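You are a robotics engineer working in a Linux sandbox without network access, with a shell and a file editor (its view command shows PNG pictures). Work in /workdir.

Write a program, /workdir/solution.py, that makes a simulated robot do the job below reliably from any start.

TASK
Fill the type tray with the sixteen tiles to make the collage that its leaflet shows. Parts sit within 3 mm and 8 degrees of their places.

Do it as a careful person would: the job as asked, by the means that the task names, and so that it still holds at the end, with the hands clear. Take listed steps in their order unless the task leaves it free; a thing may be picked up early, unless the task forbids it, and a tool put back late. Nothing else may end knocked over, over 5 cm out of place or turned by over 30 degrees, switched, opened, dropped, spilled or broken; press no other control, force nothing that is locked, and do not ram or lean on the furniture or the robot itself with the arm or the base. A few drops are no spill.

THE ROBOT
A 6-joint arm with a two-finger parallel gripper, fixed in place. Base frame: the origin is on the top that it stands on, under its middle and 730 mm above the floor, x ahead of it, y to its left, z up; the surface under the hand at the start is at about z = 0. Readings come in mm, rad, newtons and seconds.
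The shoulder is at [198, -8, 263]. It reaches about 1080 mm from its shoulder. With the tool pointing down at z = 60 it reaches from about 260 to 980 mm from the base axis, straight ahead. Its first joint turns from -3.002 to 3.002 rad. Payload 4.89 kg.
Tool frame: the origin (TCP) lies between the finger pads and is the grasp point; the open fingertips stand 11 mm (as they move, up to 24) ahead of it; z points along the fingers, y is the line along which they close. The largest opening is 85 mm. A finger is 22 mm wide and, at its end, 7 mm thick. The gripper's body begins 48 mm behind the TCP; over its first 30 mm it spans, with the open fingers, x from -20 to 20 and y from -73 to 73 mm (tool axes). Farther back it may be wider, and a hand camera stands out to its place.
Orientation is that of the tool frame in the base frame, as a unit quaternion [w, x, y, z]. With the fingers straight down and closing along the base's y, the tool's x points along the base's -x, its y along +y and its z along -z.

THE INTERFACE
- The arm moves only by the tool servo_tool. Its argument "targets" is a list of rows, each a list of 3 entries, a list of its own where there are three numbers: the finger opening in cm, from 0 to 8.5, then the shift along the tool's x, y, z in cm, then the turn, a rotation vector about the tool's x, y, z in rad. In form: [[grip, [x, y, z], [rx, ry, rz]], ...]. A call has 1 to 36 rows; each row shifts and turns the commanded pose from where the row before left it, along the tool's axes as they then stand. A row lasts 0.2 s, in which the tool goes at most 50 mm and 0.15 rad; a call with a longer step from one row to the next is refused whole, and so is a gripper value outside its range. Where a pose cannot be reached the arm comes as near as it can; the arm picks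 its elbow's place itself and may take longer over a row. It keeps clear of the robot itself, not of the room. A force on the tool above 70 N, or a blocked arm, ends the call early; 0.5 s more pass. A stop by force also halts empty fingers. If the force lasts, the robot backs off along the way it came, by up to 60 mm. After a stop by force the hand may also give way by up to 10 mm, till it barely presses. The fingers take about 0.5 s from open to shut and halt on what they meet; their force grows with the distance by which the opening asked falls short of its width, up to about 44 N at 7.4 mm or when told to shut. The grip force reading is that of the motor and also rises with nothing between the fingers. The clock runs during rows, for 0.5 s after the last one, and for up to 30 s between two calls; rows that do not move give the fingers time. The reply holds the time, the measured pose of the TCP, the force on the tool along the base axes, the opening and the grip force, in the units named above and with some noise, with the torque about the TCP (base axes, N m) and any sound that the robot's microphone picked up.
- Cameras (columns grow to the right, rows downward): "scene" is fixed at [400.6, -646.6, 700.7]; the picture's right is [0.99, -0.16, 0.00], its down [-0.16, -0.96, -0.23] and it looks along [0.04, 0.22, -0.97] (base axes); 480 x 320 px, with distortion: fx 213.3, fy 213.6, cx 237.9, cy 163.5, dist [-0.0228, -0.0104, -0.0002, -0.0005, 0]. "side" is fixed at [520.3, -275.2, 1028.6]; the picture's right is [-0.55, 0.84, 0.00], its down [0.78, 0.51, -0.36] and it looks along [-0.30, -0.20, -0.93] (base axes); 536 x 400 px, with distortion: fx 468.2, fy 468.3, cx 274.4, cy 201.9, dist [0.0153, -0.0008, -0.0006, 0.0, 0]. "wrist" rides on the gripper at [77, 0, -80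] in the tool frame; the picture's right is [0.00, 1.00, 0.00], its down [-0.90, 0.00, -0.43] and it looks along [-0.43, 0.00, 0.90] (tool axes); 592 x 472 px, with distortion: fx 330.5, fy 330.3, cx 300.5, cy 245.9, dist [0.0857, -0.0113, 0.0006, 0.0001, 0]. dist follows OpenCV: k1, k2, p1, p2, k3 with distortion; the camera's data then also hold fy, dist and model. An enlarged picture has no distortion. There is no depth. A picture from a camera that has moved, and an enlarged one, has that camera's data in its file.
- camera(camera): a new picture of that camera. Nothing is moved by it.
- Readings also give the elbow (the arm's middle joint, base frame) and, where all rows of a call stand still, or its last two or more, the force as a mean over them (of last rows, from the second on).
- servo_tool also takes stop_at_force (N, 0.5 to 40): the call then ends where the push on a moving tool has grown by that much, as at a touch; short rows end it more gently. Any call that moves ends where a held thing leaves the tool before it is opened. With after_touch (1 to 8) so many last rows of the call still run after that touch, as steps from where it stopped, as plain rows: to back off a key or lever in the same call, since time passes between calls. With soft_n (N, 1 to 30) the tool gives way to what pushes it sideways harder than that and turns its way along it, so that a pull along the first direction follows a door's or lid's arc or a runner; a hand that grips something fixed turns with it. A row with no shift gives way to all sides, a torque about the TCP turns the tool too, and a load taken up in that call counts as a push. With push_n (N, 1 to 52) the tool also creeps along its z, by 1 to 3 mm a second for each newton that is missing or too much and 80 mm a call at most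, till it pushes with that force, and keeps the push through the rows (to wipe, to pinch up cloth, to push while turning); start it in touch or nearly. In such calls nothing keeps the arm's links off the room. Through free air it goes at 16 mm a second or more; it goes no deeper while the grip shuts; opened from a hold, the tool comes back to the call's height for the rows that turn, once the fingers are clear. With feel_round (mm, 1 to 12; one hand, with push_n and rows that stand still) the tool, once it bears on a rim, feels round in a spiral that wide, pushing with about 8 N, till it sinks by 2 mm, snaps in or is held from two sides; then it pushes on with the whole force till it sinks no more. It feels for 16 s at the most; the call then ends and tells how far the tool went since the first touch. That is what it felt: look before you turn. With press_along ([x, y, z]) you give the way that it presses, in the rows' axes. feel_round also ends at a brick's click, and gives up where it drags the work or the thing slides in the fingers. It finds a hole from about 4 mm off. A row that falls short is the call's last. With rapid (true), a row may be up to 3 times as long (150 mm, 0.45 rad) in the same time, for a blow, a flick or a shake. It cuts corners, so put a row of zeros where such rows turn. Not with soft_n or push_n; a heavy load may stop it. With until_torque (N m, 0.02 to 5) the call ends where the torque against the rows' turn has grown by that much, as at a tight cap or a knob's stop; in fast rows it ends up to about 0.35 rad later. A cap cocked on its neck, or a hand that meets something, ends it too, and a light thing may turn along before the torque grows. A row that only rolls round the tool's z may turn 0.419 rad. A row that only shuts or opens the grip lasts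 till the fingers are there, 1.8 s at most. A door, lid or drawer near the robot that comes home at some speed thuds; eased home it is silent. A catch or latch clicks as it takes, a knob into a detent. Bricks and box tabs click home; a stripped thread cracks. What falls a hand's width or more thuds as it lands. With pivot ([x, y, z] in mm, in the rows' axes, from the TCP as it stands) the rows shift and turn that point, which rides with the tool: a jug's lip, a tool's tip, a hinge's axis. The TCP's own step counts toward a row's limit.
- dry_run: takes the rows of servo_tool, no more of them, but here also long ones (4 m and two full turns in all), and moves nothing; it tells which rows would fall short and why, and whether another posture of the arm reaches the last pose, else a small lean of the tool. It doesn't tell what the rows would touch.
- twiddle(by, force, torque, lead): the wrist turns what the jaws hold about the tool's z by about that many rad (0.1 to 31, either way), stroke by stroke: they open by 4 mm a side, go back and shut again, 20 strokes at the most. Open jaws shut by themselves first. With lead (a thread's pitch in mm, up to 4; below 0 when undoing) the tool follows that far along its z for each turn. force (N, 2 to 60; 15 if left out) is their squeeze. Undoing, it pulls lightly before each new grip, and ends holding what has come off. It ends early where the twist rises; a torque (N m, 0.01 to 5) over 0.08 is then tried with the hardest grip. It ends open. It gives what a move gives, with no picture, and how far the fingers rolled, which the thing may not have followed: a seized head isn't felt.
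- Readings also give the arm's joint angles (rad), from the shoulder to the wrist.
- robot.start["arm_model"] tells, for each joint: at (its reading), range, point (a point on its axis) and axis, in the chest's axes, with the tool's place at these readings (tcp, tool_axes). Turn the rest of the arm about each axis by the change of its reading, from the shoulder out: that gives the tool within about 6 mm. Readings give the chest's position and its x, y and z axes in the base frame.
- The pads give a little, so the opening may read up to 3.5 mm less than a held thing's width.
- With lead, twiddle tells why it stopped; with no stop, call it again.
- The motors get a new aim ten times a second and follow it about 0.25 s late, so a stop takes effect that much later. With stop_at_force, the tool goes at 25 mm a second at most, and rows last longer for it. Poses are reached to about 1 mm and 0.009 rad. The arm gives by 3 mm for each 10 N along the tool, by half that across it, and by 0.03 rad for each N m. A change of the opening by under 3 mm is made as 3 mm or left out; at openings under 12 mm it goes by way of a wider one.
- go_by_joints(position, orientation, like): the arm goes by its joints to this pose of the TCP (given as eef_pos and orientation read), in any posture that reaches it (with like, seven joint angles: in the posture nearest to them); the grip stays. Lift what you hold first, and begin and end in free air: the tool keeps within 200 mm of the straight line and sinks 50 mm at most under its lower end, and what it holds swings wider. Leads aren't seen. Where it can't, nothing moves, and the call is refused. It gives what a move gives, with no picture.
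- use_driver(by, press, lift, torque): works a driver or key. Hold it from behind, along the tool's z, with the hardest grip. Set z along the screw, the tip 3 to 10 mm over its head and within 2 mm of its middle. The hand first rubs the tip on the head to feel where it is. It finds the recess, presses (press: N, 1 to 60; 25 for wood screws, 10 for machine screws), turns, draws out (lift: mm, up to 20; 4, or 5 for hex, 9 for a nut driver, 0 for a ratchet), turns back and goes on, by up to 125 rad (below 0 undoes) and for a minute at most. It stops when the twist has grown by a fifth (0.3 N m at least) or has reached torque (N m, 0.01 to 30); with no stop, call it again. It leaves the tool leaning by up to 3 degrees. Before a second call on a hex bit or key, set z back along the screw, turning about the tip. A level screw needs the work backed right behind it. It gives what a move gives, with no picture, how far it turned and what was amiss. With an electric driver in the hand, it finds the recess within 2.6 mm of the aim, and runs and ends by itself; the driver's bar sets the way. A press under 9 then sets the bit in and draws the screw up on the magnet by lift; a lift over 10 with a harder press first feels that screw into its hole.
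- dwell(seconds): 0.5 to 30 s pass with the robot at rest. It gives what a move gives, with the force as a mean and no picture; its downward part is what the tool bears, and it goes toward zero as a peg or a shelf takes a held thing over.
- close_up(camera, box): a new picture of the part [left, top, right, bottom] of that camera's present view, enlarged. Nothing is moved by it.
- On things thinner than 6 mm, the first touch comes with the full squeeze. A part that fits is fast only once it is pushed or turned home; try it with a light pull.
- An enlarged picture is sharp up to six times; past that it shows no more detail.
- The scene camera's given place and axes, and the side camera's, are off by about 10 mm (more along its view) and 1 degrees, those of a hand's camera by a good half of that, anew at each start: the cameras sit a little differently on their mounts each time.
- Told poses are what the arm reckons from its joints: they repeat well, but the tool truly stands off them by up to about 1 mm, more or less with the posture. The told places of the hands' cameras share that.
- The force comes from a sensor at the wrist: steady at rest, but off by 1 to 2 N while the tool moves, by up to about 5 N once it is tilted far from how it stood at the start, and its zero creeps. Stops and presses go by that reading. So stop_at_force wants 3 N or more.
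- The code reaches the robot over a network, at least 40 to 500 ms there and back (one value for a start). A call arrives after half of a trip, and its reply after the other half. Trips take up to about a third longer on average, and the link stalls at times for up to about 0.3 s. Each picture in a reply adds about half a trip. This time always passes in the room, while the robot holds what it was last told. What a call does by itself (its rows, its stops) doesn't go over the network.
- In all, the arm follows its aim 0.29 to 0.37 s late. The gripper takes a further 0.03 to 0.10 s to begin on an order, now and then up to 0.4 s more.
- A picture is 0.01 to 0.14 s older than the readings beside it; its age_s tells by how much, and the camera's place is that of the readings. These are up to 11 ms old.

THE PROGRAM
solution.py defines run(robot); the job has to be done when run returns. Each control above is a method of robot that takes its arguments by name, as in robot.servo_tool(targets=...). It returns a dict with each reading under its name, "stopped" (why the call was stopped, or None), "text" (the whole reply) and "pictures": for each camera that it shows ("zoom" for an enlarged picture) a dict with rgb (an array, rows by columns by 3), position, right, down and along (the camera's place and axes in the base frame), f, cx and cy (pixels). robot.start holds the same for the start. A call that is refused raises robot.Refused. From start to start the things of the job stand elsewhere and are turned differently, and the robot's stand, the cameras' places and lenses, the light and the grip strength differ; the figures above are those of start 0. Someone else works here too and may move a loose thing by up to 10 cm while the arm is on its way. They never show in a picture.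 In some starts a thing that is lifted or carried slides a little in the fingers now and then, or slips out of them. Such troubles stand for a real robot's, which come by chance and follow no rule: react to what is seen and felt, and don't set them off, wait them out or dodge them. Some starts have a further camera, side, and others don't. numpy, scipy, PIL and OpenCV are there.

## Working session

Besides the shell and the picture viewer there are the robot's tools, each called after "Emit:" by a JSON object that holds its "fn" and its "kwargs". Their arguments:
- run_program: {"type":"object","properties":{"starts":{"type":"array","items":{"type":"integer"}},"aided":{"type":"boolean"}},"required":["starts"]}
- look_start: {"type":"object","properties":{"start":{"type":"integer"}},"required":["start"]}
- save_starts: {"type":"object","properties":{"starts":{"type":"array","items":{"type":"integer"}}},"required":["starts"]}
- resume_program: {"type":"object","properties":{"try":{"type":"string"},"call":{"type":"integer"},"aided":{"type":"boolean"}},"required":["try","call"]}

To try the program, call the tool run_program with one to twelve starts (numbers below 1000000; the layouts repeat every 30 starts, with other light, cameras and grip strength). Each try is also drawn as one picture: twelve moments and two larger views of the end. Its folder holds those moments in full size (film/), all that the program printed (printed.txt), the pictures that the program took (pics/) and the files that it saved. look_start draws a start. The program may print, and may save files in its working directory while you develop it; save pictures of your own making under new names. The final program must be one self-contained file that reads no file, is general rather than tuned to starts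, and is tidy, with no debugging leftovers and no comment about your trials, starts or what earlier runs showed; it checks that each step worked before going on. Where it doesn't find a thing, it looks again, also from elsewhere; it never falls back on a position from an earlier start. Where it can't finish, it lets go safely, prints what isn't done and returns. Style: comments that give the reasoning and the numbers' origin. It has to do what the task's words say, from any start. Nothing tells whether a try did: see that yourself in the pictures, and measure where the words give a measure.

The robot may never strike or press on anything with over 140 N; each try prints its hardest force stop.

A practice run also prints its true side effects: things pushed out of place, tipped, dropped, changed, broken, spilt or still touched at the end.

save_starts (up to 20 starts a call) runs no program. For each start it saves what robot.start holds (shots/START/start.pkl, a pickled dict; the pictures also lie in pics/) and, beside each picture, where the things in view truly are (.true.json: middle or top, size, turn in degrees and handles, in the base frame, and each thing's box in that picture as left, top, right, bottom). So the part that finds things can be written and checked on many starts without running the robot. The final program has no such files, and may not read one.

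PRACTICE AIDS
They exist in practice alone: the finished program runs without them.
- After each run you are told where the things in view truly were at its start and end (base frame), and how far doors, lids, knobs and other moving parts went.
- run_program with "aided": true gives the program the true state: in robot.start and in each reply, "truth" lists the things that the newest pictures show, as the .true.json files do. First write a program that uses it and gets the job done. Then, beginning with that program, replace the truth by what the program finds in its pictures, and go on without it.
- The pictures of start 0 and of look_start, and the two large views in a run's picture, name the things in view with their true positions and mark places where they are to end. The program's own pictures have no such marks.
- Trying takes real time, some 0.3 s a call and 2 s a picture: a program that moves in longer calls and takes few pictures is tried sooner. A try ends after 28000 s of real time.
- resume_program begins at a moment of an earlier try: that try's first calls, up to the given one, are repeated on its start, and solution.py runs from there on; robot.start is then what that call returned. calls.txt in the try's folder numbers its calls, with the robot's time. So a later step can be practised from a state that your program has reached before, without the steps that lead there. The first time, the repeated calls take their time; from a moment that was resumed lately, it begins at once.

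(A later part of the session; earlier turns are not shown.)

```bash
cd /workdir; cat src/40_job.py
```

```text
# ------------------------------------------------------------- moving and looking

CARRY = RIM + 40  # the lowest height to travel at: ornaments stand up to 29 mm over the rim
TRIES = 30  # so many poses, best first, are put to the robot before it is given up
SURE, LIKELY = 0.55, 0.3  # Sighting qualities; a wrong tile or pose mostly stays under 0.25


class Upset(Exception):
    """Something isn't as it was thought to be; it takes a new look before going on."""


class Stuck(Exception):
    """The job can't go on."""


class Robot:
    """The arm and its camera in the room: going places safely, and looking."""

    def __init__(self, robot):
        self.robot, self.arm, self.room = robot, Arm(robot), Room()
        self.mount, self.white = TOLD_MOUNT, None
        self.lens = View(robot.start["pictures"]["wrist"])
        # The tile in the hand, its pose in the tool's frame, and its width between the pads.
        self.load = self.held = self.width = None

    def holding(self):
        """Whether the opening is that of the grasp; the pads give by up to 3.5 mm."""
        return -6 < self.arm.opening - self.width < 4

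    def check_load(self):
        if self.load is not None and not self.holding():
            raise Upset("the tile has slipped out")

    def body(self):
        """Balls on the hand and on what it holds, in the tool's frame."""
        if self.load is None:
            return hand_balls(self.arm.asked)
        return np.vstack([hand_balls(self.arm.opening), balls(apply(self.held, self.load.points), 0)])

    def raised(self, tool, body, height):
        return shifted(tool, Z * max(0, height - apply(tool, body[:, :3])[:, 2].min()))

    def route(self, goal, detour):
        """Poses that lead to a goal: straight up, across and straight down, or None.

        Nothing here overhangs, so the upright legs are as free as their lower ends. The way
        across is as low as it can be; a detour leads it by the board's front half.
        """
        arm, body = self.arm, self.body()
        solids = self.room.solids(without=self.load)
        hub = apply(self.room.board, -60 * Y)

        def inward(tool):
            way = (hub - tool[:3, 3]) * (1, 1, 0)
            return shifted(tool, unit(way) * min(norm(way), 150))

        def across(corners):
            stations = [(corners[0], arm.solve(corners[0], arm.joints))]
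            stations += [(corner, arm.solve(corner)) for corner in corners[1:]]
            if any(joints is None for _, joints in stations):
                return None
            poses, joints = [], stations[0][1]
            needed = min(12, *(clearance(moved(corners[k], body), solids) - 1 for k in (0, -1)))
            for start, end in zip(stations, stations[1:]):
                for pose in arm.sweep(start, end):
                    joints = arm.solve(pose, joints)
                    if joints is None or clearance(np.vstack([moved(pose, body), arm.wrist_balls(joints)]),
                                                   solids + [slab(CARRY - 18)]) < needed:
                        return None
                    poses.append(pose)
                poses.append(end[0])  # a row of rest keeps the arm from cutting the corner
            return poses

        for height in (CARRY, CARRY + 70, 330):
            a, b = self.raised(arm.aim, body, height), self.raised(goal, body, height)
            poses = across([a, inward(a), inward(b), b] if detour else [a, b])
            if poses:
                return between(arm.aim, a, 25) + [a] + poses + between(b, goal, 20)
        return None

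    def go(self, goal, then=()):
        """Go to a pose from which the poses `then` are in reach too. False if there is no way."""
        self.check_load()
        for detour in (False, True):
            poses = self.route(goal, detour)
            if poses and self.arm.reaches(poses + list(then)):
                if not self.arm.follow(poses):
                    raise Upset("the arm was stopped on its way")
                self.check_load()
                return True
        return False

    def free(self, tool, solids, body, margin):
        """Whether the arm reaches a pose, and keeps a margin there."""
        if clearance(moved(tool, body), solids) < margin:
            return False
        joints = self.arm.solve(tool)
        return joints is not None and clearance(self.arm.wrist_balls(joints), solids) > 5

    def view(self, point=None, radius=None):
        """A picture from the hand: all of it, or enlarged to a radius about a point."""
        camera = self.lens.pose = self.arm.pose @ self.mount
        if point is None:
            picture = self.robot.camera(camera="wrist")["pictures"]["wrist"]
        else:
            size = np.array(self.lens.shape[::-1])
            half = size / 2 * np.clip(2 * radius * self.lens.scale(point) / size[1], 1 / 6, 0.98)
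            middle = np.clip(self.lens.project(point), half, size - half)
            corners = np.concatenate([middle - half, middle + half]).round().astype(int)
            picture = self.robot.close_up(camera="wrist", box=corners.tolist())["pictures"]["zoom"]
        view = View(picture, camera, self.white)
        for low, high in finger_boxes(self.arm.opening):  # they look 2 mm shorter than they feel
            view.cover(apply(backed(self.arm.pose, 2), skin(low, high, 15)), 1.0)
        return view

    def look_from(self, point, distance, slant=(0, 0), roll=None, off_axis=12):
        """Bring the camera to a distance from a point, which it then sees `off_axis` degrees
        above the picture's middle. It stands as nearly as it can at this slant (degrees
        along the base's x and y) with its picture's right at this roll, or as it is now."""
        if roll is None:
            roll = np.arctan2(*self.arm.pose[1::-1, 1])
        solids, body = self.room.solids(without=self.load), self.body()
        slants = [slant, (0, 0)] + [polar(s, a * DEG) for s in (15, 30, 42) for a in range(0, 360, 45)]
        options = []
        for (x, y), change in itertools.product(slants, range(-150, 181, 30)):
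            tip = turn(np.array([-y, x, 0]) * DEG)
            axes = tip @ turn(Z * (roll + change * DEG)) @ turn(X * (180 - off_axis) * DEG)
            options.append((norm(np.subtract((x, y), slant)) + abs(change) / 6,
                            pose_of(point + tip[:, 2] * distance, axes) @ inv(self.mount)))
        screens = [Solid(points) for points in self.room.tall_things()]

        def blocked(tool):
            sight = balls(np.linspace(point, apply(tool, self.mount[:3, 3]), 12)[1:], 0)
            fine = clearance(sight, screens) > 5 and self.free(tool, solids + [slab(CARRY - 18)], body, 15)
            # A line of sight that passes close by a tall thing may lose part of a tile to it.
            return 2 * (20 - clearance(sight[1:], screens)) if fine else np.inf

        return any(self.go(tool) for tool in itertools.islice(cheapest_first(options, blocked), TRIES))


class Scout(Robot):
    """Finding the board, the leaflet, the tray and the tiles."""

    def overview(self, attempt):
        """A picture of the whole board, with the leaflet at the top, clear of the fingers.
        At 500 mm it spans 900 mm. Further attempts look from other sides."""
        board = self.room.board
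        slant = polar(12 * (attempt > 0), attempt * 2.1)
        if not self.look_from(board[:3, 3], 500, slant, np.arctan2(*board[1::-1, 0]), off_axis=4):
            raise Stuck("there is no way to look over the board")
        return self.view()

    def find_room(self):
        room, pictures = self.room, self.robot.start["pictures"]
        room.board, score = find_board([View(picture) for picture in pictures.values()])
        for attempt in range(4):
            # A board in plain view scores 0.5 to 0.8, the table's edge alone about 0.35.
            if score < 0.42:
                fresh = [self.robot.camera(camera=name)["pictures"][name] for name in pictures]
                room.board, score = find_board([View(picture) for picture in fresh])
            # Until the leaflet is seen, all that lies behind the board is taken for it.
            room.leaflet = room.board @ pose_of((0, BOARD_SIZE[1] / 2 + 10, -BOARD_TOP))
            view, tool = self.overview(attempt), self.arm.pose
            room.board, score = find_board([view], room.board)
            if score < 0.42:
                continue
            view.white = self.white = white_of(view, room.board)
            tray, support = find_tray(view, room.tiles, shifted(room.board, Z * TRAY_HEIGHT),
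                                      330, np.arange(0, 180, 3))
            room.leaflet, leaflet_score = find_leaflet(view, room.board)
            if support > 0.35 and leaflet_score > 0.4:
                room.move_tray(tray)
                if self.calibrate_camera():
                    view.pose = tool @ self.mount
                    room.board, _ = find_board([view], room.board)
                    room.leaflet, _ = find_leaflet(view, room.board)
                    return
        raise Stuck("the board, the leaflet and the tray were not all found")

    def calibrate_camera(self):
        """Find where the hand camera truly sits: it is told only to 6 mm. Rolling the hand
        over the tray shows its place sideways, and slanting it, along its view."""
        room, sights = self.room, []
        along = np.arctan2(*room.board[1::-1, 0])
        for slant, heading, roll in ((0, 0, 0), (35, 180, 60), (35, 270, 90), (0, 0, 180), (35, 0, 180),
                                     (35, 270, 180), (35, 180, 180), (20, 0, 270)):
            if not self.look_from(room.tray[:3, 3], 240, polar(slant, along + heading * DEG),
                                  along + roll * DEG, off_axis=8):
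                continue
            view = self.view()
            tray, support = find_tray(view, room.tiles, room.tray, 120, np.arange(-30, 31, 2))
            tray, support = fit_tray(view, room.tiles, tray, TRAY_FINE, FREE)
            if support < 0.5:
                continue
            if gap(tray, room.tray)[0] > (30 if len(sights) < 3 else 12):
                sights = []  # the tray was moved
            sights.append((self.arm.pose, inv(view.pose) @ tray))
            self.mount, tray = calibrate(sights, tray)
            room.move_tray(tray)
        return len(sights) >= 5

    def track_tray(self, view):
        """Fit the tray to a view, where it was or up to 150 mm off; tell whether it is seen."""
        room = self.room
        if self.load is not None:
            view.cover(apply(self.arm.pose @ self.held, self.load.points), 3)
        tray, support = fit_tray(view, room.tiles, room.tray, TRAY_FINE, LEVEL)
        if support < 0.65:
            found = find_tray(view, room.tiles, room.tray, 150, np.arange(-60, 61, 2))
            tray, support = max((tray, support), found, key=lambda fit: fit[1])
        if support > 0.5:
            room.move_tray(tray)
        return support > 0.5

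    def find_tray_again(self):
        for attempt in range(4):
            slant = polar(15 * (attempt > 0), attempt * 2.1)
            if self.look_from(self.room.tray[:3, 3], 330, slant) and self.track_tray(self.view()):
                return
        raise Stuck("the tray is not to be found")

    def sight(self, tile, view, centre, spread):
        """Seek a tile in a view; return the quality and the pose, set on what is under it."""
        def worth(sighting):
            odds = self.room.settle(tile, sighting.pose, view.eye)[1]
            return sighting.quality * sighting.shown ** 2 * odds

        options = attitudes(tile)
        found = [seek_tile(tile, view, centre, spread, options, worth)]
        if RIM in self.room.levels(centre):
            upright = [axes for axes in options if axes[2, 2] == 1]
            found.append(seek_tile(tile.sunk(), view, centre, spread, upright, worth))
        best = max(found, key=worth)
        return worth(best), self.room.settle(tile, best.pose, view.eye)[0]

    def survey_views(self, points, attempt):
        """Enlarged views of these points, 300 mm across. Each attempt has another slant."""
        views = []
        for point in points:
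            if self.look_from(point, 340, polar(20 * (attempt > 0), attempt * 2.1)):
                views.append(self.view(point, 150))
                for points in self.room.tall_things():
                    views[-1].cover(points[points[:, 2] > 40])  # a tile at their foot stays in view
        return views

    def survey_points(self, wide):
        """Points whose views cover the board and 130 mm round it or, wide, 280 mm."""
        xs, ys = (((-460, -230, 0, 230, 460), (-290, -50, 170)) if wide else
                  ((-345, -115, 115, 345), (-125, 110)))
        points = apply(self.room.board, np.array(
            [(x, y, 0) for k, y in enumerate(ys) for x in xs[::(-1) ** k]]))
        # Those on the foot plate move out beside it, ahead or to the side, whichever is nearer.
        for point in points:
            depths = np.add(FOOT_PLATE[1][:2], 80) - (point[0], abs(point[1]))
            if depths.min() > 0:
                point += depths.min() * (X if depths[0] < depths[1] else Y * np.sign(point[1]))
        return points

    def claims(self, tile, views):
        """The poses that a tile may have in these views, each with its quality, best first."""
        spots = [(score, view, spot) for view in views for score, spot in likely_spots(tile, view)]
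        found = []
        for _, view, spot in sorted(spots, key=lambda entry: -entry[0])[:5]:
            found.append(self.sight(tile, view, spot, 22))
            if found[-1][0] > SURE + 0.05:
                break
        return sorted((claim for claim in found if claim[0] > LIKELY), key=lambda claim: -claim[0])

    def survey(self, attempt=0):
        """Look over the board for all loose tiles. A part of a large tile can pass for a small
        one, so the large ones come first, and each is blanked out once it is found."""
        views = self.survey_views(self.survey_points(wide=False), attempt)
        for tile in sorted(self.room.tiles, key=lambda tile: (not tile.seated, -tile.size.prod())):
            claims = [(1, tile.pose)] if tile.seated else self.claims(tile, views)
            for quality, pose in claims[:1]:
                tile.pose = pose
                for view in views if quality > (SURE + LIKELY) / 2 else ():
                    view.cover(apply(pose, tile.points))

    def verify(self, tile, pose, attempt):
        """Look from close by whether a tile is near a pose, and take down how it lies.
        That takes a sure fit, or two from different sides that agree."""
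        for look in range(attempt, attempt + 3):
            centre = tile.centre(pose)
            if self.look_from(centre, 200, polar(26 if look else 12, 3 + look * 2.1), off_axis=18):
                quality, seen = self.sight(tile, self.view(centre, tile.radius + 35), centre, 35)
                if quality < LIKELY:
                    break
                if quality > SURE or near(tile.nearest(seen, pose), pose, 5, 12):
                    tile.pose = seen
                    return True
                pose = seen
        return False

    def find_tile(self, tile, last=None):
        """Seek a tile round where it was last, then all over the table, from several sides."""
        tile.pose = None
        rounds = [[last]] * 2 * (last is not None)
        rounds += [self.survey_points(wide) for wide in (False, True, False, True)]
        for attempt, points in enumerate(rounds):
            views = self.survey_views(points, attempt)
            twins = [other for other in self.room.others(tile) if other.colour == tile.colour]
            for view, twin in itertools.product(views, twins):
                if twin.seated or Sighting(twin, view, twin.pose, ROUGH[1:]).quality > LIKELY:
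                    view.cover(apply(twin.pose, twin.points))
            if any(self.verify(tile, pose, attempt) for _, pose in self.claims(tile, views)[:3]):
                return
            if len(points) > 1:
                self.find_tray_again()  # it may have been moved, with tiles that now mislead
        raise Stuck(f"the {tile.name} tile is not to be found")

    def inspect(self, tile, attempt=0):
        """Look at a tile from close by, and seek it further off if it isn't there."""
        if tile.pose is None:
            self.find_tile(tile)
        elif not self.verify(tile, tile.pose, attempt):
            self.find_tile(tile, tile.centre())
```

```bash
cd /workdir; cat src/50_job.py
```

```text
# ----------------------------------------------------------- picking and placing

RELEASE = 5  # the fingers open by so much to let go; less than 3 mm isn't done reliably
# Stiffnesses for align: a tile that is roughly as it was gripped, one that is taken to have
# kept its tilt, and one flat in its pocket.
HELD = (0.01, 0.01, 0.01, 10, 10, 10)
UNTILTED = (0.01, 0.01, 0.01, 1e3, 1e3, 10)
SEATED = (0.01, 0.01, 100, 3e4, 3e4, 3)


class Handler(Scout):
    """Taking a tile, and setting it into its pocket or down on the board."""

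    def __init__(self, robot):
        super().__init__(robot)
        self.tried = []  # the tool's poses in the picks so far

    def room_cost(self, tool, opening, solids):
        """The cost of the fingers coming down to a pose: 0 with 2.5 mm to spare."""
        body = hand_balls(opening)
        room = min(clearance(moved(backed(tool, by), body), solids) for by in (0, 12, 28, STAND_OFF))
        return np.inf if room < 0.5 else 2 * max(0, 2.5 - room)

    def in_reach(self, tool, opening, solids):
        """Whether the arm is free at a pose, and at those from which it comes down to it."""
        return all(self.free(pose, solids, hand_balls(opening), 0)
                   for pose in (tool, backed(tool, STAND_OFF), shifted(tool, Z * CARRY)))

    def pick_cost(self, tool, grasp, solids):
        """The cost of a pick, and the opening for it: the wider, the more it forgives.
        A way that was tried on this tile before costs more, so that a failure isn't repeated."""
        if clearance(moved(tool, hand_balls(grasp.width)), solids) < -1:  # as the jaws close
            return np.inf, WIDE_OPEN
        cost, opening = min((self.room_cost(tool, grasp.width + spare, solids) + price,
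                             grasp.width + spare) for spare, price in ((20, 0), (12, 1), (7, 3)))
        if cost == np.inf or not self.in_reach(tool, opening, solids):
            return np.inf, opening
        return cost + sum(near(tool, earlier, 30, 25) for earlier in self.tried), opening

    def place_cost(self, tool, width, solids):
        """The cost of bringing a tile of this width to a pose, and of letting go there."""
        cost = self.room_cost(tool, width + RELEASE, solids)
        return cost if cost < np.inf and self.in_reach(tool, width, solids) else np.inf

    def direct_picks(self, tile):
        """Picks, best first, after which the tile can go straight into its pocket."""
        solids, options = self.room.solids(without=tile), []
        for grasp, spin in itertools.product(seating_grasps(tile), tile.alike()):
            slant = lean(tile.pose @ spin @ grasp.pose)
            if slant < 65 * DEG:
                options.append((grasp.cost + 0.3 * (slant / (20 * DEG)) ** 2, (grasp, spin)))

        @functools.cache
        def seat_cost(grasp):
            return self.place_cost(self.room.tray @ tile.seat @ grasp.pose, grasp.width, solids)

        def extra(option):
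            grasp, spin = option
            if seat_cost(grasp) == np.inf:
                return np.inf
            return seat_cost(grasp) + self.pick_cost(tile.pose @ spin @ grasp.pose, grasp, solids)[0]

        return cheapest_first(options, extra)

    def relay_picks(self, tile):
        """Picks, best first, to set a tile down elsewhere."""
        solids = self.room.solids(without=tile)
        options = [(grasp.cost + slant / (25 * DEG), (grasp, np.eye(4))) for grasp in relay_grasps(tile)
                   if (slant := lean(tile.pose @ grasp.pose)) < 70 * DEG]
        return cheapest_first(options, lambda option: self.pick_cost(
            tile.pose @ option[0].pose, option[0], solids)[0])

    def approach(self, tile, picks):
        """Bring the open fingers to stand off from a tile. Returns the grasp, or None."""
        solids = self.room.solids(without=tile)
        for grasp, spin in itertools.islice(picks, TRIES):
            tool = tile.pose @ spin @ grasp.pose
            self.arm.asked = self.pick_cost(tool, grasp, solids)[1]
            if self.go(backed(tool, STAND_OFF), then=[tool, shifted(tool, Z * CARRY)]):
                tile.pose = tile.pose @ spin
                self.tried.append(tool)
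                return grasp
        return None

    def take(self, tile, grasp):
        """Grip and lift a tile. It may have been moved meanwhile, so a last look comes first;
        False if that calls for another plan."""
        arm, planned = self.arm, tile.pose
        quality, pose = self.sight(tile, self.view(tile.centre(), tile.radius + 18), tile.centre(), 16)
        pose = tile.nearest(pose, planned)
        as_planned = near(pose, planned, 12, 15)
        if quality < (LIKELY if as_planned else SURE):
            raise Upset("the tile is not where it was")
        tile.pose, tool = pose, pose @ grasp.pose
        if not as_planned or self.room_cost(tool, arm.asked, self.room.solids(tile)) == np.inf:
            return False
        arm.lines((backed(tool, 36), 10))
        if not arm.lines((tool, 5), stop_at_force=5):
            # Fingertips that land on the base are less than 3 mm short, and grip all the same.
            if gap(arm.pose, tool)[0] > 3:
                arm.lines((backed(arm.aim, STAND_OFF), 10))
                raise Upset("the fingers met something")
            arm.lines((backed(arm.aim, 1.5), 1))
        arm.grip(0)
        self.load, self.held, self.width = tile, inv(grasp.pose), grasp.width
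        if not self.holding():
            self.let_go()
            raise Upset("the grip did not take")
        arm.lines((shifted(arm.aim, Z * 16), 5))
        return True

    def let_go(self):
        """Open a little and draw back along the fingers."""
        arm, tile = self.arm, self.load
        tile.pose, self.load = arm.pose @ self.held, None
        arm.grip(min(max(arm.opening, self.width) + RELEASE, WIDE_OPEN))
        arm.lines((backed(arm.aim, 15), 5), (backed(arm.aim, STAND_OFF), 14))

    def measure_load(self):
        """Measure how the tile sits in the fingers, where it may have slid or swung."""
        tile, tool = self.load, self.arm.pose
        expected = tool @ self.held
        view = self.view(tile.centre(expected), tile.radius + 8)
        # Colours are too rough a guide for the tilt, so it is only set free for the sharp edges.
        found = Sighting(tile, view, Sighting(tile, view, expected, ROUGH[1:], UNTILTED).pose, FINE[1:], HELD)
        swings = [turn(tool[:3, 1] * swing * DEG) @ turn(tool[:3, 2] * roll * DEG) @ expected[:3, :3]
                  for swing in range(-60, 61, 12) for roll in (-15, 0, 15)]
        swung = seek_tile(tile, view, tile.centre(expected), 12, swings)
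        if swung.quality > found.quality + 0.08:
            found = swung
        if found.quality > LIKELY:
            self.held = inv(tool) @ tile.nearest(found.pose, expected, tile.fits)
        return found.quality > LIKELY

    def over_pocket(self, height):
        """The tool's pose that has the held tile's underside this high over its pocket's rim."""
        return self.room.tray @ pose_of(Z * (POCKET_DEPTH + height)) @ self.load.seat @ inv(self.held)

    def line_up(self):
        """Hover over the pocket, and measure tray and tile from that one pose: the errors of
        the arm and of the camera's mount then cancel. False if the tile can't go in so."""
        for _ in range(4):
            if not self.go(self.over_pocket(CARRY - RIM), then=[self.over_pocket(-POCKET_DEPTH)]):
                return False
            if not self.track_tray(self.view()):
                self.find_tray_again()
                continue
            if not self.measure_load() or self.place_cost(
                    self.over_pocket(-POCKET_DEPTH), self.width, self.room.solids(without=self.load)) == np.inf:
                return False
            if near(self.arm.pose, self.over_pocket(CARRY - RIM), 8, 6):
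                return True
        return False

    def depth(self):
        """How far the held tile's underside is below the rim."""
        return -apply(inv(self.room.tray) @ self.arm.pose, self.held[:3, 3])[2]

    def lower_in(self):
        """Lower the held tile into its pocket by feel. Returns its depth at the first touch
        and in the end.

        A stop takes effect 0.25 s late, so the rows near the rim are short. Brushing a wall
        is enough for the first stop; a firmer push then takes the tile on to the floor.
        """
        arm, floor = self.arm, self.over_pocket(-POCKET_DEPTH - 0.5)
        arm.lines((self.over_pocket(30), 5), (self.over_pocket(3), 5), (floor, 1.2), stop_at_force=5)
        touch = self.depth()
        if -1.5 < touch < POCKET_DEPTH - 2:
            arm.lines((floor, 1.2), stop_at_force=12)
        self.check_load()
        return touch, self.depth()

    def seat(self):
        """Set the held tile into its pocket. False, still holding it, if it won't go in.
        Should a second measuring miss too, the aim shifts by the pocket's play to each side."""
        for aside in (0 * X, 0 * X, X, -X, Y, -Y):
            if not self.line_up():
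                return False
            self.held = pose_of(aside * 0.6 * TILE_PLAY) @ self.held
            touch, depth = self.lower_in()
            if depth > POCKET_DEPTH - 2.3:  # the held tile's height is measured to 2 mm
                self.let_go()
                return True
            self.arm.lines((shifted(self.arm.aim, Z * (depth + 12)), 4))
            if depth > max(touch + 1.2, 1.5):
                return False  # it gave way by swinging in the fingers, and needs a new grip
        return False

    def set_down(self):
        """Set the held tile down on a free spot, as upright as the hand can get it.

        Let go within 35 degrees of upright, a tile rights itself. If that is out of reach it
        is laid on its side with its ornament towards the robot, for another turn.
        """
        tile, arm = self.load, self.arm
        solids, options = self.room.solids(without=tile), []
        hinge = unit(np.cross(self.held[:3, 2], -Z) + 1e-3 * Y) @ self.held[:3, :3]  # in the tile's frame
        for k, spot in enumerate(self.room.free_spots(tile)):
            for tip, heading in itertools.product((0, 12, 25, 35, 95, 120, 150), range(0, 360, 30)):
                pose = spun(Z * heading * DEG) @ spun(-hinge * tip * DEG)
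                lowest = apply(pose, tile.points)[:, 2].min()
                pose = shifted(pose, spot - tile.centre(pose) * (1, 1, 0) - Z * lowest)
                away = pose[:3, 2] @ unit(spot) if tip > 90 else 0
                tool = pose @ inv(self.held)
                options.append((k / 2 + tip / 6 + lean(tool) / (30 * DEG) + 3 * away
                                + gap(tool, arm.pose)[1] / 6, tool))
        places = cheapest_first(options, lambda tool: self.place_cost(tool, self.width, solids))
        for tool in itertools.islice(places, TRIES):
            if self.go(shifted(tool, Z * 45), then=[tool, backed(tool, STAND_OFF)]):
                arm.lines((shifted(tool, Z * 8), 5), (shifted(tool, -Z * 6), 1.5), stop_at_force=4)
                self.let_go()
                return
        raise Stuck(f"there is no place to set the {tile.name} tile down")


# ----------------------------------------------------------------------- the job

PLAIN_LEAD = 0.07  # a lead in a Sighting's agreement that is about twice its scatter


class Job(Handler):
    """The tiles one after another, with what it takes when a step doesn't work."""

    def seating(self, tile, view):
        """How much better a view agrees with the tile sitting as in the leaflet than with any
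        way in which it can be turned wrongly or hang on the rim; below 0 if worse."""
        seat, sunk = self.room.tray @ tile.seat, tile.sunk()
        found, *rivals = turned_ways(sunk, view, seat, SEATED)
        if found.quality < LIKELY or not near(found.pose, seat, 2, 4):
            return -PLAIN_LEAD
        rivals += [Sighting(sunk, view, seat @ pose, FINE, SEATED) for pose in tile.hung()]
        return found.agreement - max(rival.agreement for rival in rivals)

    def confirm(self, tile, from_here=False):
        """Look whether a tile sits: from where the hand is, if asked, and then from further
        sides until the case is plain. From one side a tilt can hide behind the rise it causes."""
        point = apply(self.room.tray @ tile.seat, tile.middle)
        lead = self.seating(tile, self.view(point, tile.radius + 10)) if from_here else 0
        for heading in (-90, 180, 0):
            slant = self.room.tray[:2, :2] @ polar(18, heading * DEG)
            if (-2.5 * PLAIN_LEAD < lead < PLAIN_LEAD and self.look_from(point, 200, slant, off_axis=18)
                    and self.track_tray(self.view())):
                point = apply(self.room.tray @ tile.seat, tile.middle)
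                lead += self.seating(tile, self.view(point, tile.radius + 10))
        tile.seated = lead > 0
        if tile.seated:
            tile.pose = self.room.tray @ tile.seat

    def relay(self, tile):
        """Move a tile to a free spot and look how it lies there. False if it can't be taken."""
        grasp = self.approach(tile, self.relay_picks(tile))
        if grasp and self.take(tile, grasp):
            self.arm.lines((self.raised(self.arm.aim, self.body(), CARRY), 15))
            self.check_load()
            self.measure_load()
            self.set_down()
            self.inspect(tile)
        return grasp is not None

    def make_room(self, tile, attempt):
        """No grasp suits a tile. Look again, and every other time move its nearest neighbour."""
        others = [other for other in self.room.others(tile) if not other.seated]
        for other in sorted(others, key=lambda other: norm(other.centre() - tile.centre()))[:3 * (attempt % 2)]:
            if norm(other.centre() - tile.centre()) < 130 and self.relay(other):
                break
        self.inspect(tile, attempt)

    def recover(self, tile, attempt, thorough):
        """After an upset: set down what is still held, and find out anew how things lie."""
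        fallen = None
        if self.load is not None and self.holding():
            self.set_down()
        elif self.load is not None:
            fallen, self.load = self.load, None
            self.arm.grip(self.width + RELEASE)
            self.find_tile(fallen, np.append(self.arm.pose[:2, 3], RIM))
        if thorough:
            self.find_tray_again()
            self.survey(attempt)
        if tile is not fallen:
            self.inspect(tile, attempt)

    def step(self, tile, attempt):
        """Do the next thing that brings a tile nearer to its pocket."""
        if tile.pose is None:
            self.find_tile(tile)
        seat = self.room.tray @ tile.seat
        if near(tile.nearest(tile.pose, seat), seat, 4, 6) and attempt % 3 != 2:
            self.confirm(tile)
            if tile.seated:
                return
        grasp = self.approach(tile, self.direct_picks(tile))
        if grasp is None:
            if not self.relay(tile):
                self.make_room(tile, attempt)
        elif self.take(tile, grasp):
            if self.seat():
                self.confirm(tile, from_here=True)
            else:
                self.set_down()
            if not tile.seated:
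                self.inspect(tile, attempt)

    def fit_in(self, tile):
        """Get one tile into its pocket, with as many new looks and grips as it takes."""
        upsets, pending = 0, False
        for attempt in range(16):
            if tile.seated:
                return
            try:
                if pending:
                    self.recover(tile, attempt, thorough=upsets % 4 == 3)
                    pending = False
                self.step(tile, attempt)
            except Upset:
                upsets, pending = upsets + 1, True
        if not tile.seated:
            raise Stuck(f"the {tile.name} tile does not get into its pocket")

    def review(self):
        """Look over the full tray, half by half; a tile in doubt gets a look of its own."""
        room, doubtful = self.room, list(self.room.tiles)
        self.find_tray_again()
        for side in (1, -1):
            point = apply(room.tray, X * side * 58)
            if self.look_from(point, 260, room.tray[:2, :2] @ (-side * 20, -10), off_axis=15):
                view = self.view(point, 82)
                doubtful = [tile for tile in doubtful
                            if tile.pocket[0] * side < 0 or self.seating(tile, view) < PLAIN_LEAD]
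        for tile in doubtful:
            if tile.seated:
                self.confirm(tile)

    def work(self):
        """Fill the tray in the leaflet's order. A tile that defies this is left for a later
        round, when its neighbours are out of the way."""
        self.find_room()
        self.survey()
        for _ in range(3):
            for tile in self.room.tiles:
                try:
                    self.fit_in(tile)
                except Stuck as reason:
                    print(f"Left for later: {reason}.")
                    self.empty_hand()
            self.review()
            if all(tile.seated for tile in self.room.tiles):
                return

    def empty_hand(self):
        """Put down what is held: on a free spot or, failing that, gently where the hand is."""
        arm = self.arm
        if self.load is not None and self.holding():
            try:
                self.set_down()
            except (Stuck, Upset):
                arm.lines((shifted(arm.aim, -Z * arm.aim[2, 3]), 3), stop_at_force=4)
        if self.load is not None:
            self.let_go()

    def stand_clear(self):
        """Leave nothing in the hand, and the hand well above everything."""
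        arm = self.arm
        self.empty_hand()
        arm.lines((self.raised(arm.aim, self.body(), CARRY + 70), 20))
        arm.grip(WIDE_OPEN)


def run(robot):
    job = Job(robot)
    try:
        job.work()
    except (Stuck, Upset, robot.Refused) as reason:
        print(f"Stopped: {reason}.")
    job.stand_clear()
    left = [tile.name for tile in job.room.tiles if not tile.seated]
    print("Not in the tray: " + ", ".join(left) if left else "All sixteen tiles sit in the tray.")
```

```bash
cd /workdir; cat src_dev.py; cat build.sh; cat x_dry.py; ls runs/014_start15 | head; grep -n "" runs/014_start15/calls.txt | awk 'NR<3'; grep -v dry_run runs/014_start15/calls.txt | tail -12 | cut -c1-250
```

```text
# ======================= DEV WRAPPER (not part of the final file) =======================
import pickle as _pk, time as _tm, traceback as _tb, os as _os
np.set_printoptions(precision=2, suppress=True, linewidth=200)
_LOG = open('log.txt', 'w'); _REC = []; _J = {}
def _log(*a): print(*a, file=_LOG, flush=True)
def _p(M):
    return 'None' if M is None else f"[{M[0,3]:.1f} {M[1,3]:.1f} {M[2,3]:.1f} y{np.arctan2(M[1,0],M[0,0])/DEG:.1f} t{min(tilt(M),np.pi-tilt(M) if M[2,2]<-.4 else 9)/DEG:.1f}]"
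def _wrap(cls, name, fmt=None, pre=None):
    f = getattr(cls, name)
    def g(self, *a, **k):
        st = pre(self, *a, **k) if pre else None
        try: r = f(self, *a, **k)
        except (Upset, Stuck) as e:
            if not getattr(e, 'seen', 0): _log(f'!! {name}: {type(e).__name__} {e}'); e.seen = 1
            raise
        t = fmt(self, r, st, *a, **k) if fmt else str(r)
        if t: _log(f'{_J.get("t",0):.0f} {name} {t}')
        return r
    setattr(cls, name, g)
_read = Arm.read
def _rd(self, reply):
    _J['t'] = reply['time']; _J['f'] = np.array(reply['wrist_force'])
    if reply['stopped'] and 'as much as was asked' not in str(reply['stopped']): _log('   stopped:', str(reply['stopped'])[:150])
    return _read(self, reply)
Arm.read = _rd
_view = Robot.view
def _vw(self, point=None, radius=None):
    v = _view(self, point, radius); _J['n'] = _J.get('n', 0) + 1
    import inspect
    who = inspect.stack()[1].function
    rec = dict(n=_J['n'], who=who, pic=dict(rgb=v.rgb, position=v.eye, right=v.pose[:3,0], down=v.pose[:3,1], along=v.pose[:3,2], f=v.focus[0], fy=v.focus[1], cx=v.centre[0]+.5, cy=v.centre[1]+.5, dist=v.lens),
               tool=self.arm.pose, mount=self.mount, white=self.white, opening=self.arm.opening, load=self.load and self.load.name, held=self.held, point=point, cur=_J.get('cur'),
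               board=self.room.board, leaflet=self.room.leaflet, tray=self.room.tray, tiles={t.name: (t.pose, t.seated) for t in self.room.tiles})
    _os.makedirs('rec', exist_ok=True); _pk.dump(rec, open(f'rec/{_J["n"]:03d}.pkl', 'wb'))
    return v
Robot.view = _vw
_S = Sighting.__init__
_wrap(Arm, 'reaches', lambda s, r, st, poses: '' if r else 'NO ' + _p(poses[-1]) + f' {s.solve(poses[-1])}')
_wrap(Robot, 'route', lambda s, r, st, goal, d: '' if r or not d else 'NO ' + _p(goal))
_wrap(Robot, 'look_from', lambda s, r, st, point, *a, **k: '' if r else f'NO {point}')
_wrap(Scout, 'find_room', lambda s, r, st: f'board {_p(s.room.board)} leaflet {_p(inv(s.room.board)@s.room.leaflet)} tray {_p(s.room.tray)} white {s.white} mount {(inv(TOLD_MOUNT)@s.mount)[:3,3]} {turn_vector(inv(TOLD_MOUNT)@s.mount)*1000}')
_wrap(Scout, 'calibrate_camera')
_wrap(Scout, 'track_tray', lambda s, r, st, v: f'#{_J["n"]} {r} {_p(s.room.tray)} sup {_J["sup"]:.2f}')
_ft = fit_tray
def fit_tray(*a):
    r = _ft(*a); _J['sup'] = r[1]
    if _J.get('cur') is None: _log('   fit_tray', _J['n'], _p(r[0]), round(r[1], 2))
    return r
_wrap(Scout, 'sight', lambda s, r, st, tile, *a: f'#{_J["n"]} {tile.name} q {r[0]:.2f} {_p(r[1])}' + ('' if _J.get('cur') else ' (first)'))
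_wrap(Scout, 'survey', lambda s, r, st, *a: 'missing ' + str([t.name for t in s.room.tiles if t.pose is None]) + (_pk.dump({t.name: t.pose for t in s.room.tiles}, open('survey.pkl', 'wb')) or '' if not _os.path.exists('survey.pkl') else ''))
_wrap(Scout, 'verify', lambda s, r, st, tile, *a: f'{tile.name} {r}')
_wrap(Scout, 'find_tile', lambda s, r, st, tile, *a: f'{tile.name} {_p(tile.pose)}')
def _Si(self, *a, **k): _S(self, *a, **k); _J.setdefault('ss', []).append(self)
Sighting.__init__ = _Si
def _q(s): return f'q{s.quality:.2f}(s{s.support:.2f} b{s.base:.2f} t{s.top:.2f} x{s.spill:.2f})'
def _clr(*a, **k): _J['ss'] = []
def _d(a, b): d = inv(a) @ b; return f'{d[:3,3]} {turn_vector(d)/DEG}'
_wrap(Handler, 'approach', lambda s, r, st, tile, picks: 'None' if r is None else f'{tile.name} cost {r.cost:.1f} w {r.width:.0f} tip {lean(r.pose)/DEG:.0f} spare {s.arm.asked-r.width:.0f} lean {lean(s.arm.pose)/DEG:.0f}')
_wrap(Handler, 'take', lambda s, r, st, tile, g: f'{r} ' + (f'w {s.width:.1f} open {s.arm.opening:.1f}' if r else ''))
_wrap(Handler, 'measure_load', lambda s, r, st: f'#{_J["n"]} {r} {_q(_J["ss"][1])} ' + (f'best {max(x.quality for x in _J["ss"][2:]):.2f} ') + f'd {_d(st, s.held)}', lambda s: _clr() or s.held)
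def _rel(s): return _d(s.room.tray @ s.load.seat, s.arm.pose @ s.held)
def _dep(s, r, st): _J.setdefault('dep', []).append(round(r, 1)); return ''
_wrap(Handler, 'depth', _dep)
_wrap(Handler, 'lower_in', lambda s, r, st: f'{r[1]>7.7} first {_J["dep"][0]} {_rel(s)} F {_J["f"]}', lambda s: _J.update(dep=[]))
_wrap(Job, 'seating', lambda s, r, st, tile, v: f'#{_J["n"]} {tile.name} {r>=PLAIN_LEAD} lead {r:.2f} {_q(_J["ss"][0])} {_d(s.room.tray@tile.seat, _J["ss"][0].pose)[:22]}', _clr)
_wrap(Job, 'confirm', lambda s, r, st, tile, **k: '' if tile.seated else f'{tile.name} False')
_wrap(Handler, 'set_down', lambda s, r, st: f'{st.name} {_p(st.pose)}', lambda s: s.load)
_ERR = open('err.txt', 'w'); _fo = Arm.follow
def _follow(self, poses, **k):
    r = _fo(self, poses, **k); print(int(r), len(poses), *(self.pose - poses[-1])[:3, 3].round(2), *(turn_vector(self.pose @ inv(poses[-1])) / DEG).round(2), file=_ERR, flush=True); return r
Arm.follow = _follow
def _pre_fit(s, tile): _J['cur'] = tile.name; _log('==', tile.name, _p(tile.pose))
_wrap(Job, 'fit_in', lambda s, r, st, tile: f'{tile.name} seated={tile.seated}', _pre_fit)
exec(_EXTRA)
_run = run
def run(robot):
    t0 = _tm.time()
    try: _run(robot)
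    except Exception: _log(_tb.format_exc()); print(_tb.format_exc()[-600:])
    print(f'real {_tm.time()-t0:.0f}s cpu {_tm.process_time():.0f}s robot {_J["t"]:.0f}s pics {_J.get("n")}')
#!/bin/bash
# build.sh dev [extra.py] | final
cd /workdir; cat src/*.py > solution.py
if [ "$1" = dev ]; then python - "$2" <<'P'
import sys
e=open(sys.argv[1]).read() if sys.argv[1] else ''
open('solution.py','a').write('\n_EXTRA = '+repr(e)+open('src_dev.py').read())
P
fi
python -m py_compile solution.py
def run(robot):
    arm = Arm(robot); seen = {}
    for x, y in [(65,-487),(40,-487),(0,-487),(-50,-487),(-100,-487),(0,-350),(0,-650),(-100,-650),(100,-300),(200,-250), (220,-100),(220,0),(250,100)]:
        for z in (40,130,300):
            tool = pose_of((x,y,z), DOWN)
            j = arm.solve(tool)
            poses = between(arm.aim, tool, 40)
            r = robot.dry_run(targets=arm.rows(poses))
            print(x,y,z, None if j is None else j.round(2), '|', r['text'][:330] if 'would fall short' in r['text'] else 'ok')
calls.txt
err.txt
film
film.png
log.txt
pics
printed.txt
rec
solution.py
survey.pkl
1:1 0.4 s dry_run
2:2 7.5 s servo_tool
126 239.6 s servo_tool
127 241.3 s servo_tool
128 243.2 s servo_tool
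130 245.6 s servo_tool
131 245.8 s camera
132 246.2 s close_up
133 251.9 s servo_tool
134 253.6 s servo_tool
135 255.1 s servo_tool
136 255.3 s close_up
12732 3445.8 s servo_tool
12733 3447.6 s servo_tool
```

```bash
cd /workdir; cat src/10_models.py
```

```text
"""Fill the type tray with its sixteen tiles, as the leaflet shows them.

The tiles lie flush in pockets with half a millimetre of play a side, so each is
held by its ornament and lined up by sight:

1. The fixed cameras tell roughly where the work board is. The hand camera is then
   calibrated on the tray, and surveys the board, the leaflet and the tiles.
2. Tile by tile, in the leaflet's order, the hand looks closely, grips, measures
   tile and pocket from one spot above the tray, lowers the tile by feel, lets go
   and looks whether it sits.
3. A tile that lies on its side, or cannot be reached in a way that also suits its
   pocket, is first stood upright on a free spot. One that is gone is sought anew.

Lengths are in mm and angles in rad. A pose is a 4 x 4 matrix.
"""
import copy
import functools
import heapq
import itertools

import cv2
import numpy as np
from numpy.linalg import inv, norm
from scipy.ndimage import percentile_filter
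from scipy.optimize import least_squares
from scipy.spatial import ConvexHull
from scipy.spatial.transform import Rotation

# ---------------------------------------------------------------------- geometry

X, Y, Z = np.eye(3)
DEG = np.pi / 180


def turn(vector):
    """The rotation matrix of a rotation vector."""
    return cv2.Rodrigues(np.asarray(vector, float))[0]


def turn_vector(matrix):
    """The rotation vector of a rotation matrix or of a pose."""
    return Rotation.from_matrix(matrix[:3, :3]).as_rotvec()


def pose_of(place=(0, 0, 0), axes=np.eye(3)):
    pose = np.eye(4)
    pose[:3, :3], pose[:3, 3] = axes, place
    return pose


def spun(vector):
    """The pose that only turns, by a rotation vector."""
    return pose_of(axes=turn(vector))


def nudge(six):
    """The pose of a shift and a rotation vector, given as six numbers."""
    return pose_of(six[:3], turn(six[3:]))


def shifted(pose, by):
    """A pose moved along the base axes."""
    return pose_of(by) @ pose


def apply(pose, points):
    return points @ pose[:3, :3].T + pose[:3, 3]


def unit(vectors):
    return vectors / (norm(vectors, axis=-1, keepdims=True) + 1e-12)


def gap(a, b):
    """The distance and the angle between two poses."""
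    return norm(a[:3, 3] - b[:3, 3]), norm(turn_vector(inv(a) @ b))


def near(a, b, distance, degrees):
    apart, angle = gap(a, b)
    return apart < distance and angle < degrees * DEG


def tilt(pose):
    """How far a pose's z stands off the vertical."""
    return np.arccos(np.clip(pose[2, 2], -1, 1))


def grid(*ranges):
    return np.stack(np.meshgrid(*ranges, indexing="ij"), -1).reshape(-1, len(ranges)).astype(float)


def box(width, depth, low, high):
    """The corners of a box that is centred on the z axis."""
    return grid((-width / 2, width / 2), (-depth / 2, depth / 2), (low, high))


def polar(radius, angle):
    return radius * np.cos(angle), radius * np.sin(angle)


def prism(outline, low, high):
    return np.array([(x, y, z) for x, y in outline for z in (low, high)])


def lathe(*profile):
    """Points on a body of revolution about z, from pairs of radius and height."""
    return np.array([(*polar(r, a * DEG), z) for r, z in profile for a in range(0, 360, 12)])


# ------------------------------------------------------------ the things of the job

# Colours as log(red / green), log(blue / green) and log brightness, each less that
# of the white work board. Measured like this they don't depend on light or camera.
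COLOURS = {
    "board": (0.0, 0.0, -0.1), "table": (-0.16, -0.105, -0.55), "tray": (0.22, -0.19, -0.9),
    "teal": (-0.67, -0.03, -0.7), "cream": (0.04, -0.115, -0.2), "red": (0.86, -0.06, -1.0),
    "blue": (-0.29, 0.37, -0.85), "black": (-0.01, 0.0, -1.2), "pink": (0.27, 0.0, -0.3),
    "yellow": (0.21, -0.72, -0.45), "green": (-0.16, -0.28, -0.55), "brass": (0.23, -0.77, -0.9),
    "wood": (0.2, -0.35, -0.5), "ivory": (0.03, -0.075, -0.15), "steel": (-0.02, 0.0, -0.6),
    "copper": (0.54, -0.5, -0.8), "azure": (-0.43, 0.48, -0.75),
}
BACKGROUND = ("board", "table", "tray")

# The leaflet's steps 2 to 4: the rows from the back of the tray to its handle, each
# with its depth and its tiles from left to right with their pockets' widths.
COLLAGE = (
    (44, (("teal cog", 44), ("cream cork", 30), ("red domino", 58), ("blue thimble", 30),
          ("black star", 44))),
    (32, (("pink knob", 32), ("yellow bobbin", 50), ("black finial", 32), ("green reel", 32),
          ("cream die", 24), ("teal nut", 32))),
    (40, (("blue domino", 56), ("red thimble", 28), ("cream cog", 40), ("yellow knob", 28),
          ("pink bobbin", 54))),
)
ORNAMENT_COLOURS = {
    "teal cog": "brass", "cream cog": "copper", "blue thimble": "steel", "red thimble": "brass",
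    "pink knob": "ivory", "yellow knob": "azure",
}

# Sizes of the things themselves, measured in enlarged pictures and by touch. The
# tray's frame lies in the middle of its rim, with x to the right and y away from the
# handle; a tile's frame lies in the middle of its underside, turned as in the leaflet.
TRAY_SIZE, HANDLE_SIZE = (250, 152), (54, 19)
TRAY_HEIGHT, TRAY_FRAME, DIVIDER, POCKET_DEPTH = 25, 14, 4, 10
TILE_THICKNESS, TILE_PLAY, EDGE_RADIUS = 12, 1.0, 0.6
BOARD_SIZE, BOARD_TOP, WALL_GAP = (738, 327), 12, 215
RIM = BOARD_TOP + TRAY_HEIGHT
LEAFLET_SIZE, LEAFLET_LEAN, LEAFLET_STAND = (423, 315), 28 * DEG, 190


def ornament(name):
    """An ornament's convex parts as (points, colour), the directions in which the
    jaws can close on it (degrees from the tile's x) and the fingertips' height."""
    kind, own, top = name.split()[1], ORNAMENT_COLOURS.get(name), TILE_THICKNESS
    any_way, square = range(0, 180, 15), (0, 90)
    if kind == "cog":  # held by the hub, above the teeth
        return [(lathe((13, top), (13, 16)), own),
                (lathe((7, 16), (7, 27.3), (6.3, 28)), own)], any_way, 18.5
    if kind == "cork":
        return [(lathe((7.9, top), (9.5, 32.5)), "wood")], any_way, 16
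    if kind == "domino":
        return [(box(39.6, 19.6, top, 26), "ivory")], square, 15
    if kind == "thimble":
        return [(lathe((9.5, top), (9.5, 14.5)), own),
                (lathe((9, 14.5), (7.5, 30), (5.6, 32.9)), own)], any_way, 16.5
    if kind == "star":  # one pad on a point, the other on the two points opposite
        arms = [((0, 0), polar(6.6, a - 36 * DEG), polar(12.4, a), polar(6.6, a + 36 * DEG))
                for a in np.arange(90, 450, 72) * DEG]
        return [(prism(arm, top, 27), "brass") for arm in arms], range(18, 180, 36), 15
    if kind == "knob":
        return [(lathe((7.5, top), (5, 19)), own),
                (lathe((5, 19), (11.5, 20.5), (11.5, 27.7), (9, 32)), own)], any_way, 16
    if kind == "bobbin":  # lies along x
        spool = (((8.75, -17), (8.75, -13.5), "wood"), ((8.3, -13.5), (8.3, 13.5), "azure"),
                 ((8.75, 13.5), (8.75, 17), "wood"))
        return [(lathe(a, b)[:, [2, 0, 1]] + 21.6 * Z, c) for a, b, c in spool], square, 15
    if kind == "finial":
        return [(lathe((8.8, top), (8.8, 21.5), (5, 24.5)), "brass"),
                (lathe((5, 24.5), (8, 29.5), (6, 34.4), (0.5, 39)), "brass")], any_way, 15
    if kind == "reel":
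        return [(lathe((10, top), (10, 15)), "wood"), (lathe((9.3, 15), (9.3, 31.5)), "red"),
                (lathe((10, 31.5), (10, 34.5)), "wood")], any_way, 16
    if kind == "die":
        return [(box(16.6, 16.6, top, 29.3), "red")], square, 15
    hexagon = [polar(11.55, a * DEG) for a in range(30, 390, 60)]
    return [(prism(hexagon, top, 27), "copper")], (0, 60, 120), 15


class Tile:
    """A tile's shape, its seat in the tray and what is known of its whereabouts."""

    def __init__(self, name, pocket):
        x, y, width, depth = pocket
        self.name, self.pocket = name, pocket
        self.size = np.array([width - TILE_PLAY, depth - TILE_PLAY, TILE_THICKNESS])
        self.seat = pose_of((x, y, -POCKET_DEPTH))
        parts, self.jaw_angles, self.tip_height = ornament(name)
        self.colour = name.split()[0]
        self.parts = [(box(*self.size[:2], 0, TILE_THICKNESS), self.colour)] + parts
        self.points = np.vstack([points for points, _ in self.parts])
        self.height = self.points[:, 2].max()
        self.middle = Z * self.height * 0.4
        self.radius = norm(self.points - self.middle, axis=1).max()
        # In how many ways the base fits its pocket, and how many of them look like
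        # the leaflet: the star must point away from the handle, the nut's corners too.
        self.fits = 4 if width == depth else 2
        self.symmetry = {"star": 1, "nut": 2}.get(name.split()[1], self.fits)
        self.pose = None
        self.seated = False

    def alike(self):
        """The turns about its own z that leave the tile looking the same."""
        return [spun(Z * 2 * np.pi * k / self.symmetry) for k in range(self.symmetry)]

    def nearest(self, pose, other, ways=None):
        """The one of a pose's look-alikes, or of so many turns of it, that is nearest another."""
        ways = ways or self.symmetry
        return min((pose @ spun(Z * 2 * np.pi * k / ways) for k in range(ways)),
                   key=lambda turned: gap(turned, other)[1])

    def sunk(self):
        """The tile as it shows when it is down in a pocket."""
        tile = copy.copy(self)
        base = box(*self.size[:2], POCKET_DEPTH - 0.8, TILE_THICKNESS)  # a little shows in the gap
        tile.parts = [(base, self.colour)] + self.parts[1:]
        tile.points = np.vstack([points for points, _ in tile.parts])
        return tile

    def hung(self):
        """The poses, from its seat, of a tile that has stayed on the rim: all round, or with one side."""
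        poses = [pose_of(Z * POCKET_DEPTH)]
        for side in (X, Y, -X, -Y):
            width = abs(side @ self.size)
            pivot = pose_of(side * width / 2 + Z * POCKET_DEPTH)
            poses.append(pivot @ spun(np.cross(Z, side) * np.arcsin(POCKET_DEPTH / width)) @ inv(pivot))
        return poses

    def centre(self, pose=None):
        return apply(self.pose if pose is None else pose, self.middle)


def make_tiles():
    """The tiles in the order of the leaflet's parts lists: row by row, right to left."""
    tiles, back = [], TRAY_SIZE[1] / 2 - TRAY_FRAME
    for depth, row in COLLAGE:
        right = TRAY_SIZE[0] / 2 - TRAY_FRAME
        for name, width in reversed(row):
            tiles.append(Tile(name, (right - width / 2, back - depth / 2, width, depth)))
            right -= width + DIVIDER
        back -= depth + DIVIDER
    return tiles


# --------------------------------------------------------------------- the robot

# The hand camera as it is told in the tool's frame; its true place is calibrated.
TOLD_MOUNT = pose_of((77, 0, -80), np.array([Y, -unit(np.array([0.903, 0, 0.43])),
                                             unit(np.array([-0.43, 0, 0.903]))]).T)
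WIDE_OPEN = 85
FOOT_PLATE = (-150, -217, 0), (148, 217, 100)  # its lowest and highest corner


def tip_reach(opening):
    """How far the fingertips stand ahead of the TCP: 11 mm open, 24 mm shut."""
    return 24.2 - 13.4 * (opening / WIDE_OPEN) ** 2.35


def finger_boxes(opening):
    """The fingers as boxes (lowest and highest corner) in the tool's frame: the thin
    end, the thicker shank and the knuckle, as the hand camera shows them."""
    tip, inner = tip_reach(opening), opening / 2
    one = (((-11, inner, tip - 10), (11, inner + 7, tip)),
           ((-11, inner, tip - 42), (11, inner + 12.5, tip - 10)),
           ((-19, inner, -48), (19, min(inner + 38, 73), tip - 42)))
    other = [((x0, -y1, z0), (x1, -y0, z1)) for (x0, y0, z0), (x1, y1, z1) in one]
    return np.array([*one, *other])


def skin(low, high, spacing):
    """Points all over the faces of a box."""
    points = grid(*(np.linspace(a, b, int((b - a) / spacing) + 2) for a, b in zip(low, high)))
    return points[(np.isclose(points, low) | np.isclose(points, high)).any(axis=1)]


# The gripper's body, the wrist behind it, and the camera with its bracket.
HAND_BODY = np.vstack([skin((-20, -62, -78), (20, 62, -48), 18),
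                       lathe(*((42, z) for z in range(-190, -77, 28)))[::2],
                       skin((40, -24, -118), (100, 24, -66), 18)])


def balls(points, radius):
    return np.column_stack([points, np.full(len(points), radius)])


@functools.lru_cache(maxsize=256)
def hand_balls(opening):
    """Balls all over the hand, in the tool's frame. Where they lie far apart or the
    shape is unsure, their radius makes up for it."""
    fingers = [balls(skin(low, high, 4), 0) if high[2] > -12 else balls(skin(low, high, 12), 3)
               for low, high in finger_boxes(opening)]
    return np.vstack([*fingers, balls(HAND_BODY, 8)])


def moved(pose, some_balls):
    return np.column_stack([apply(pose, some_balls[:, :3]), some_balls[:, 3]])
```

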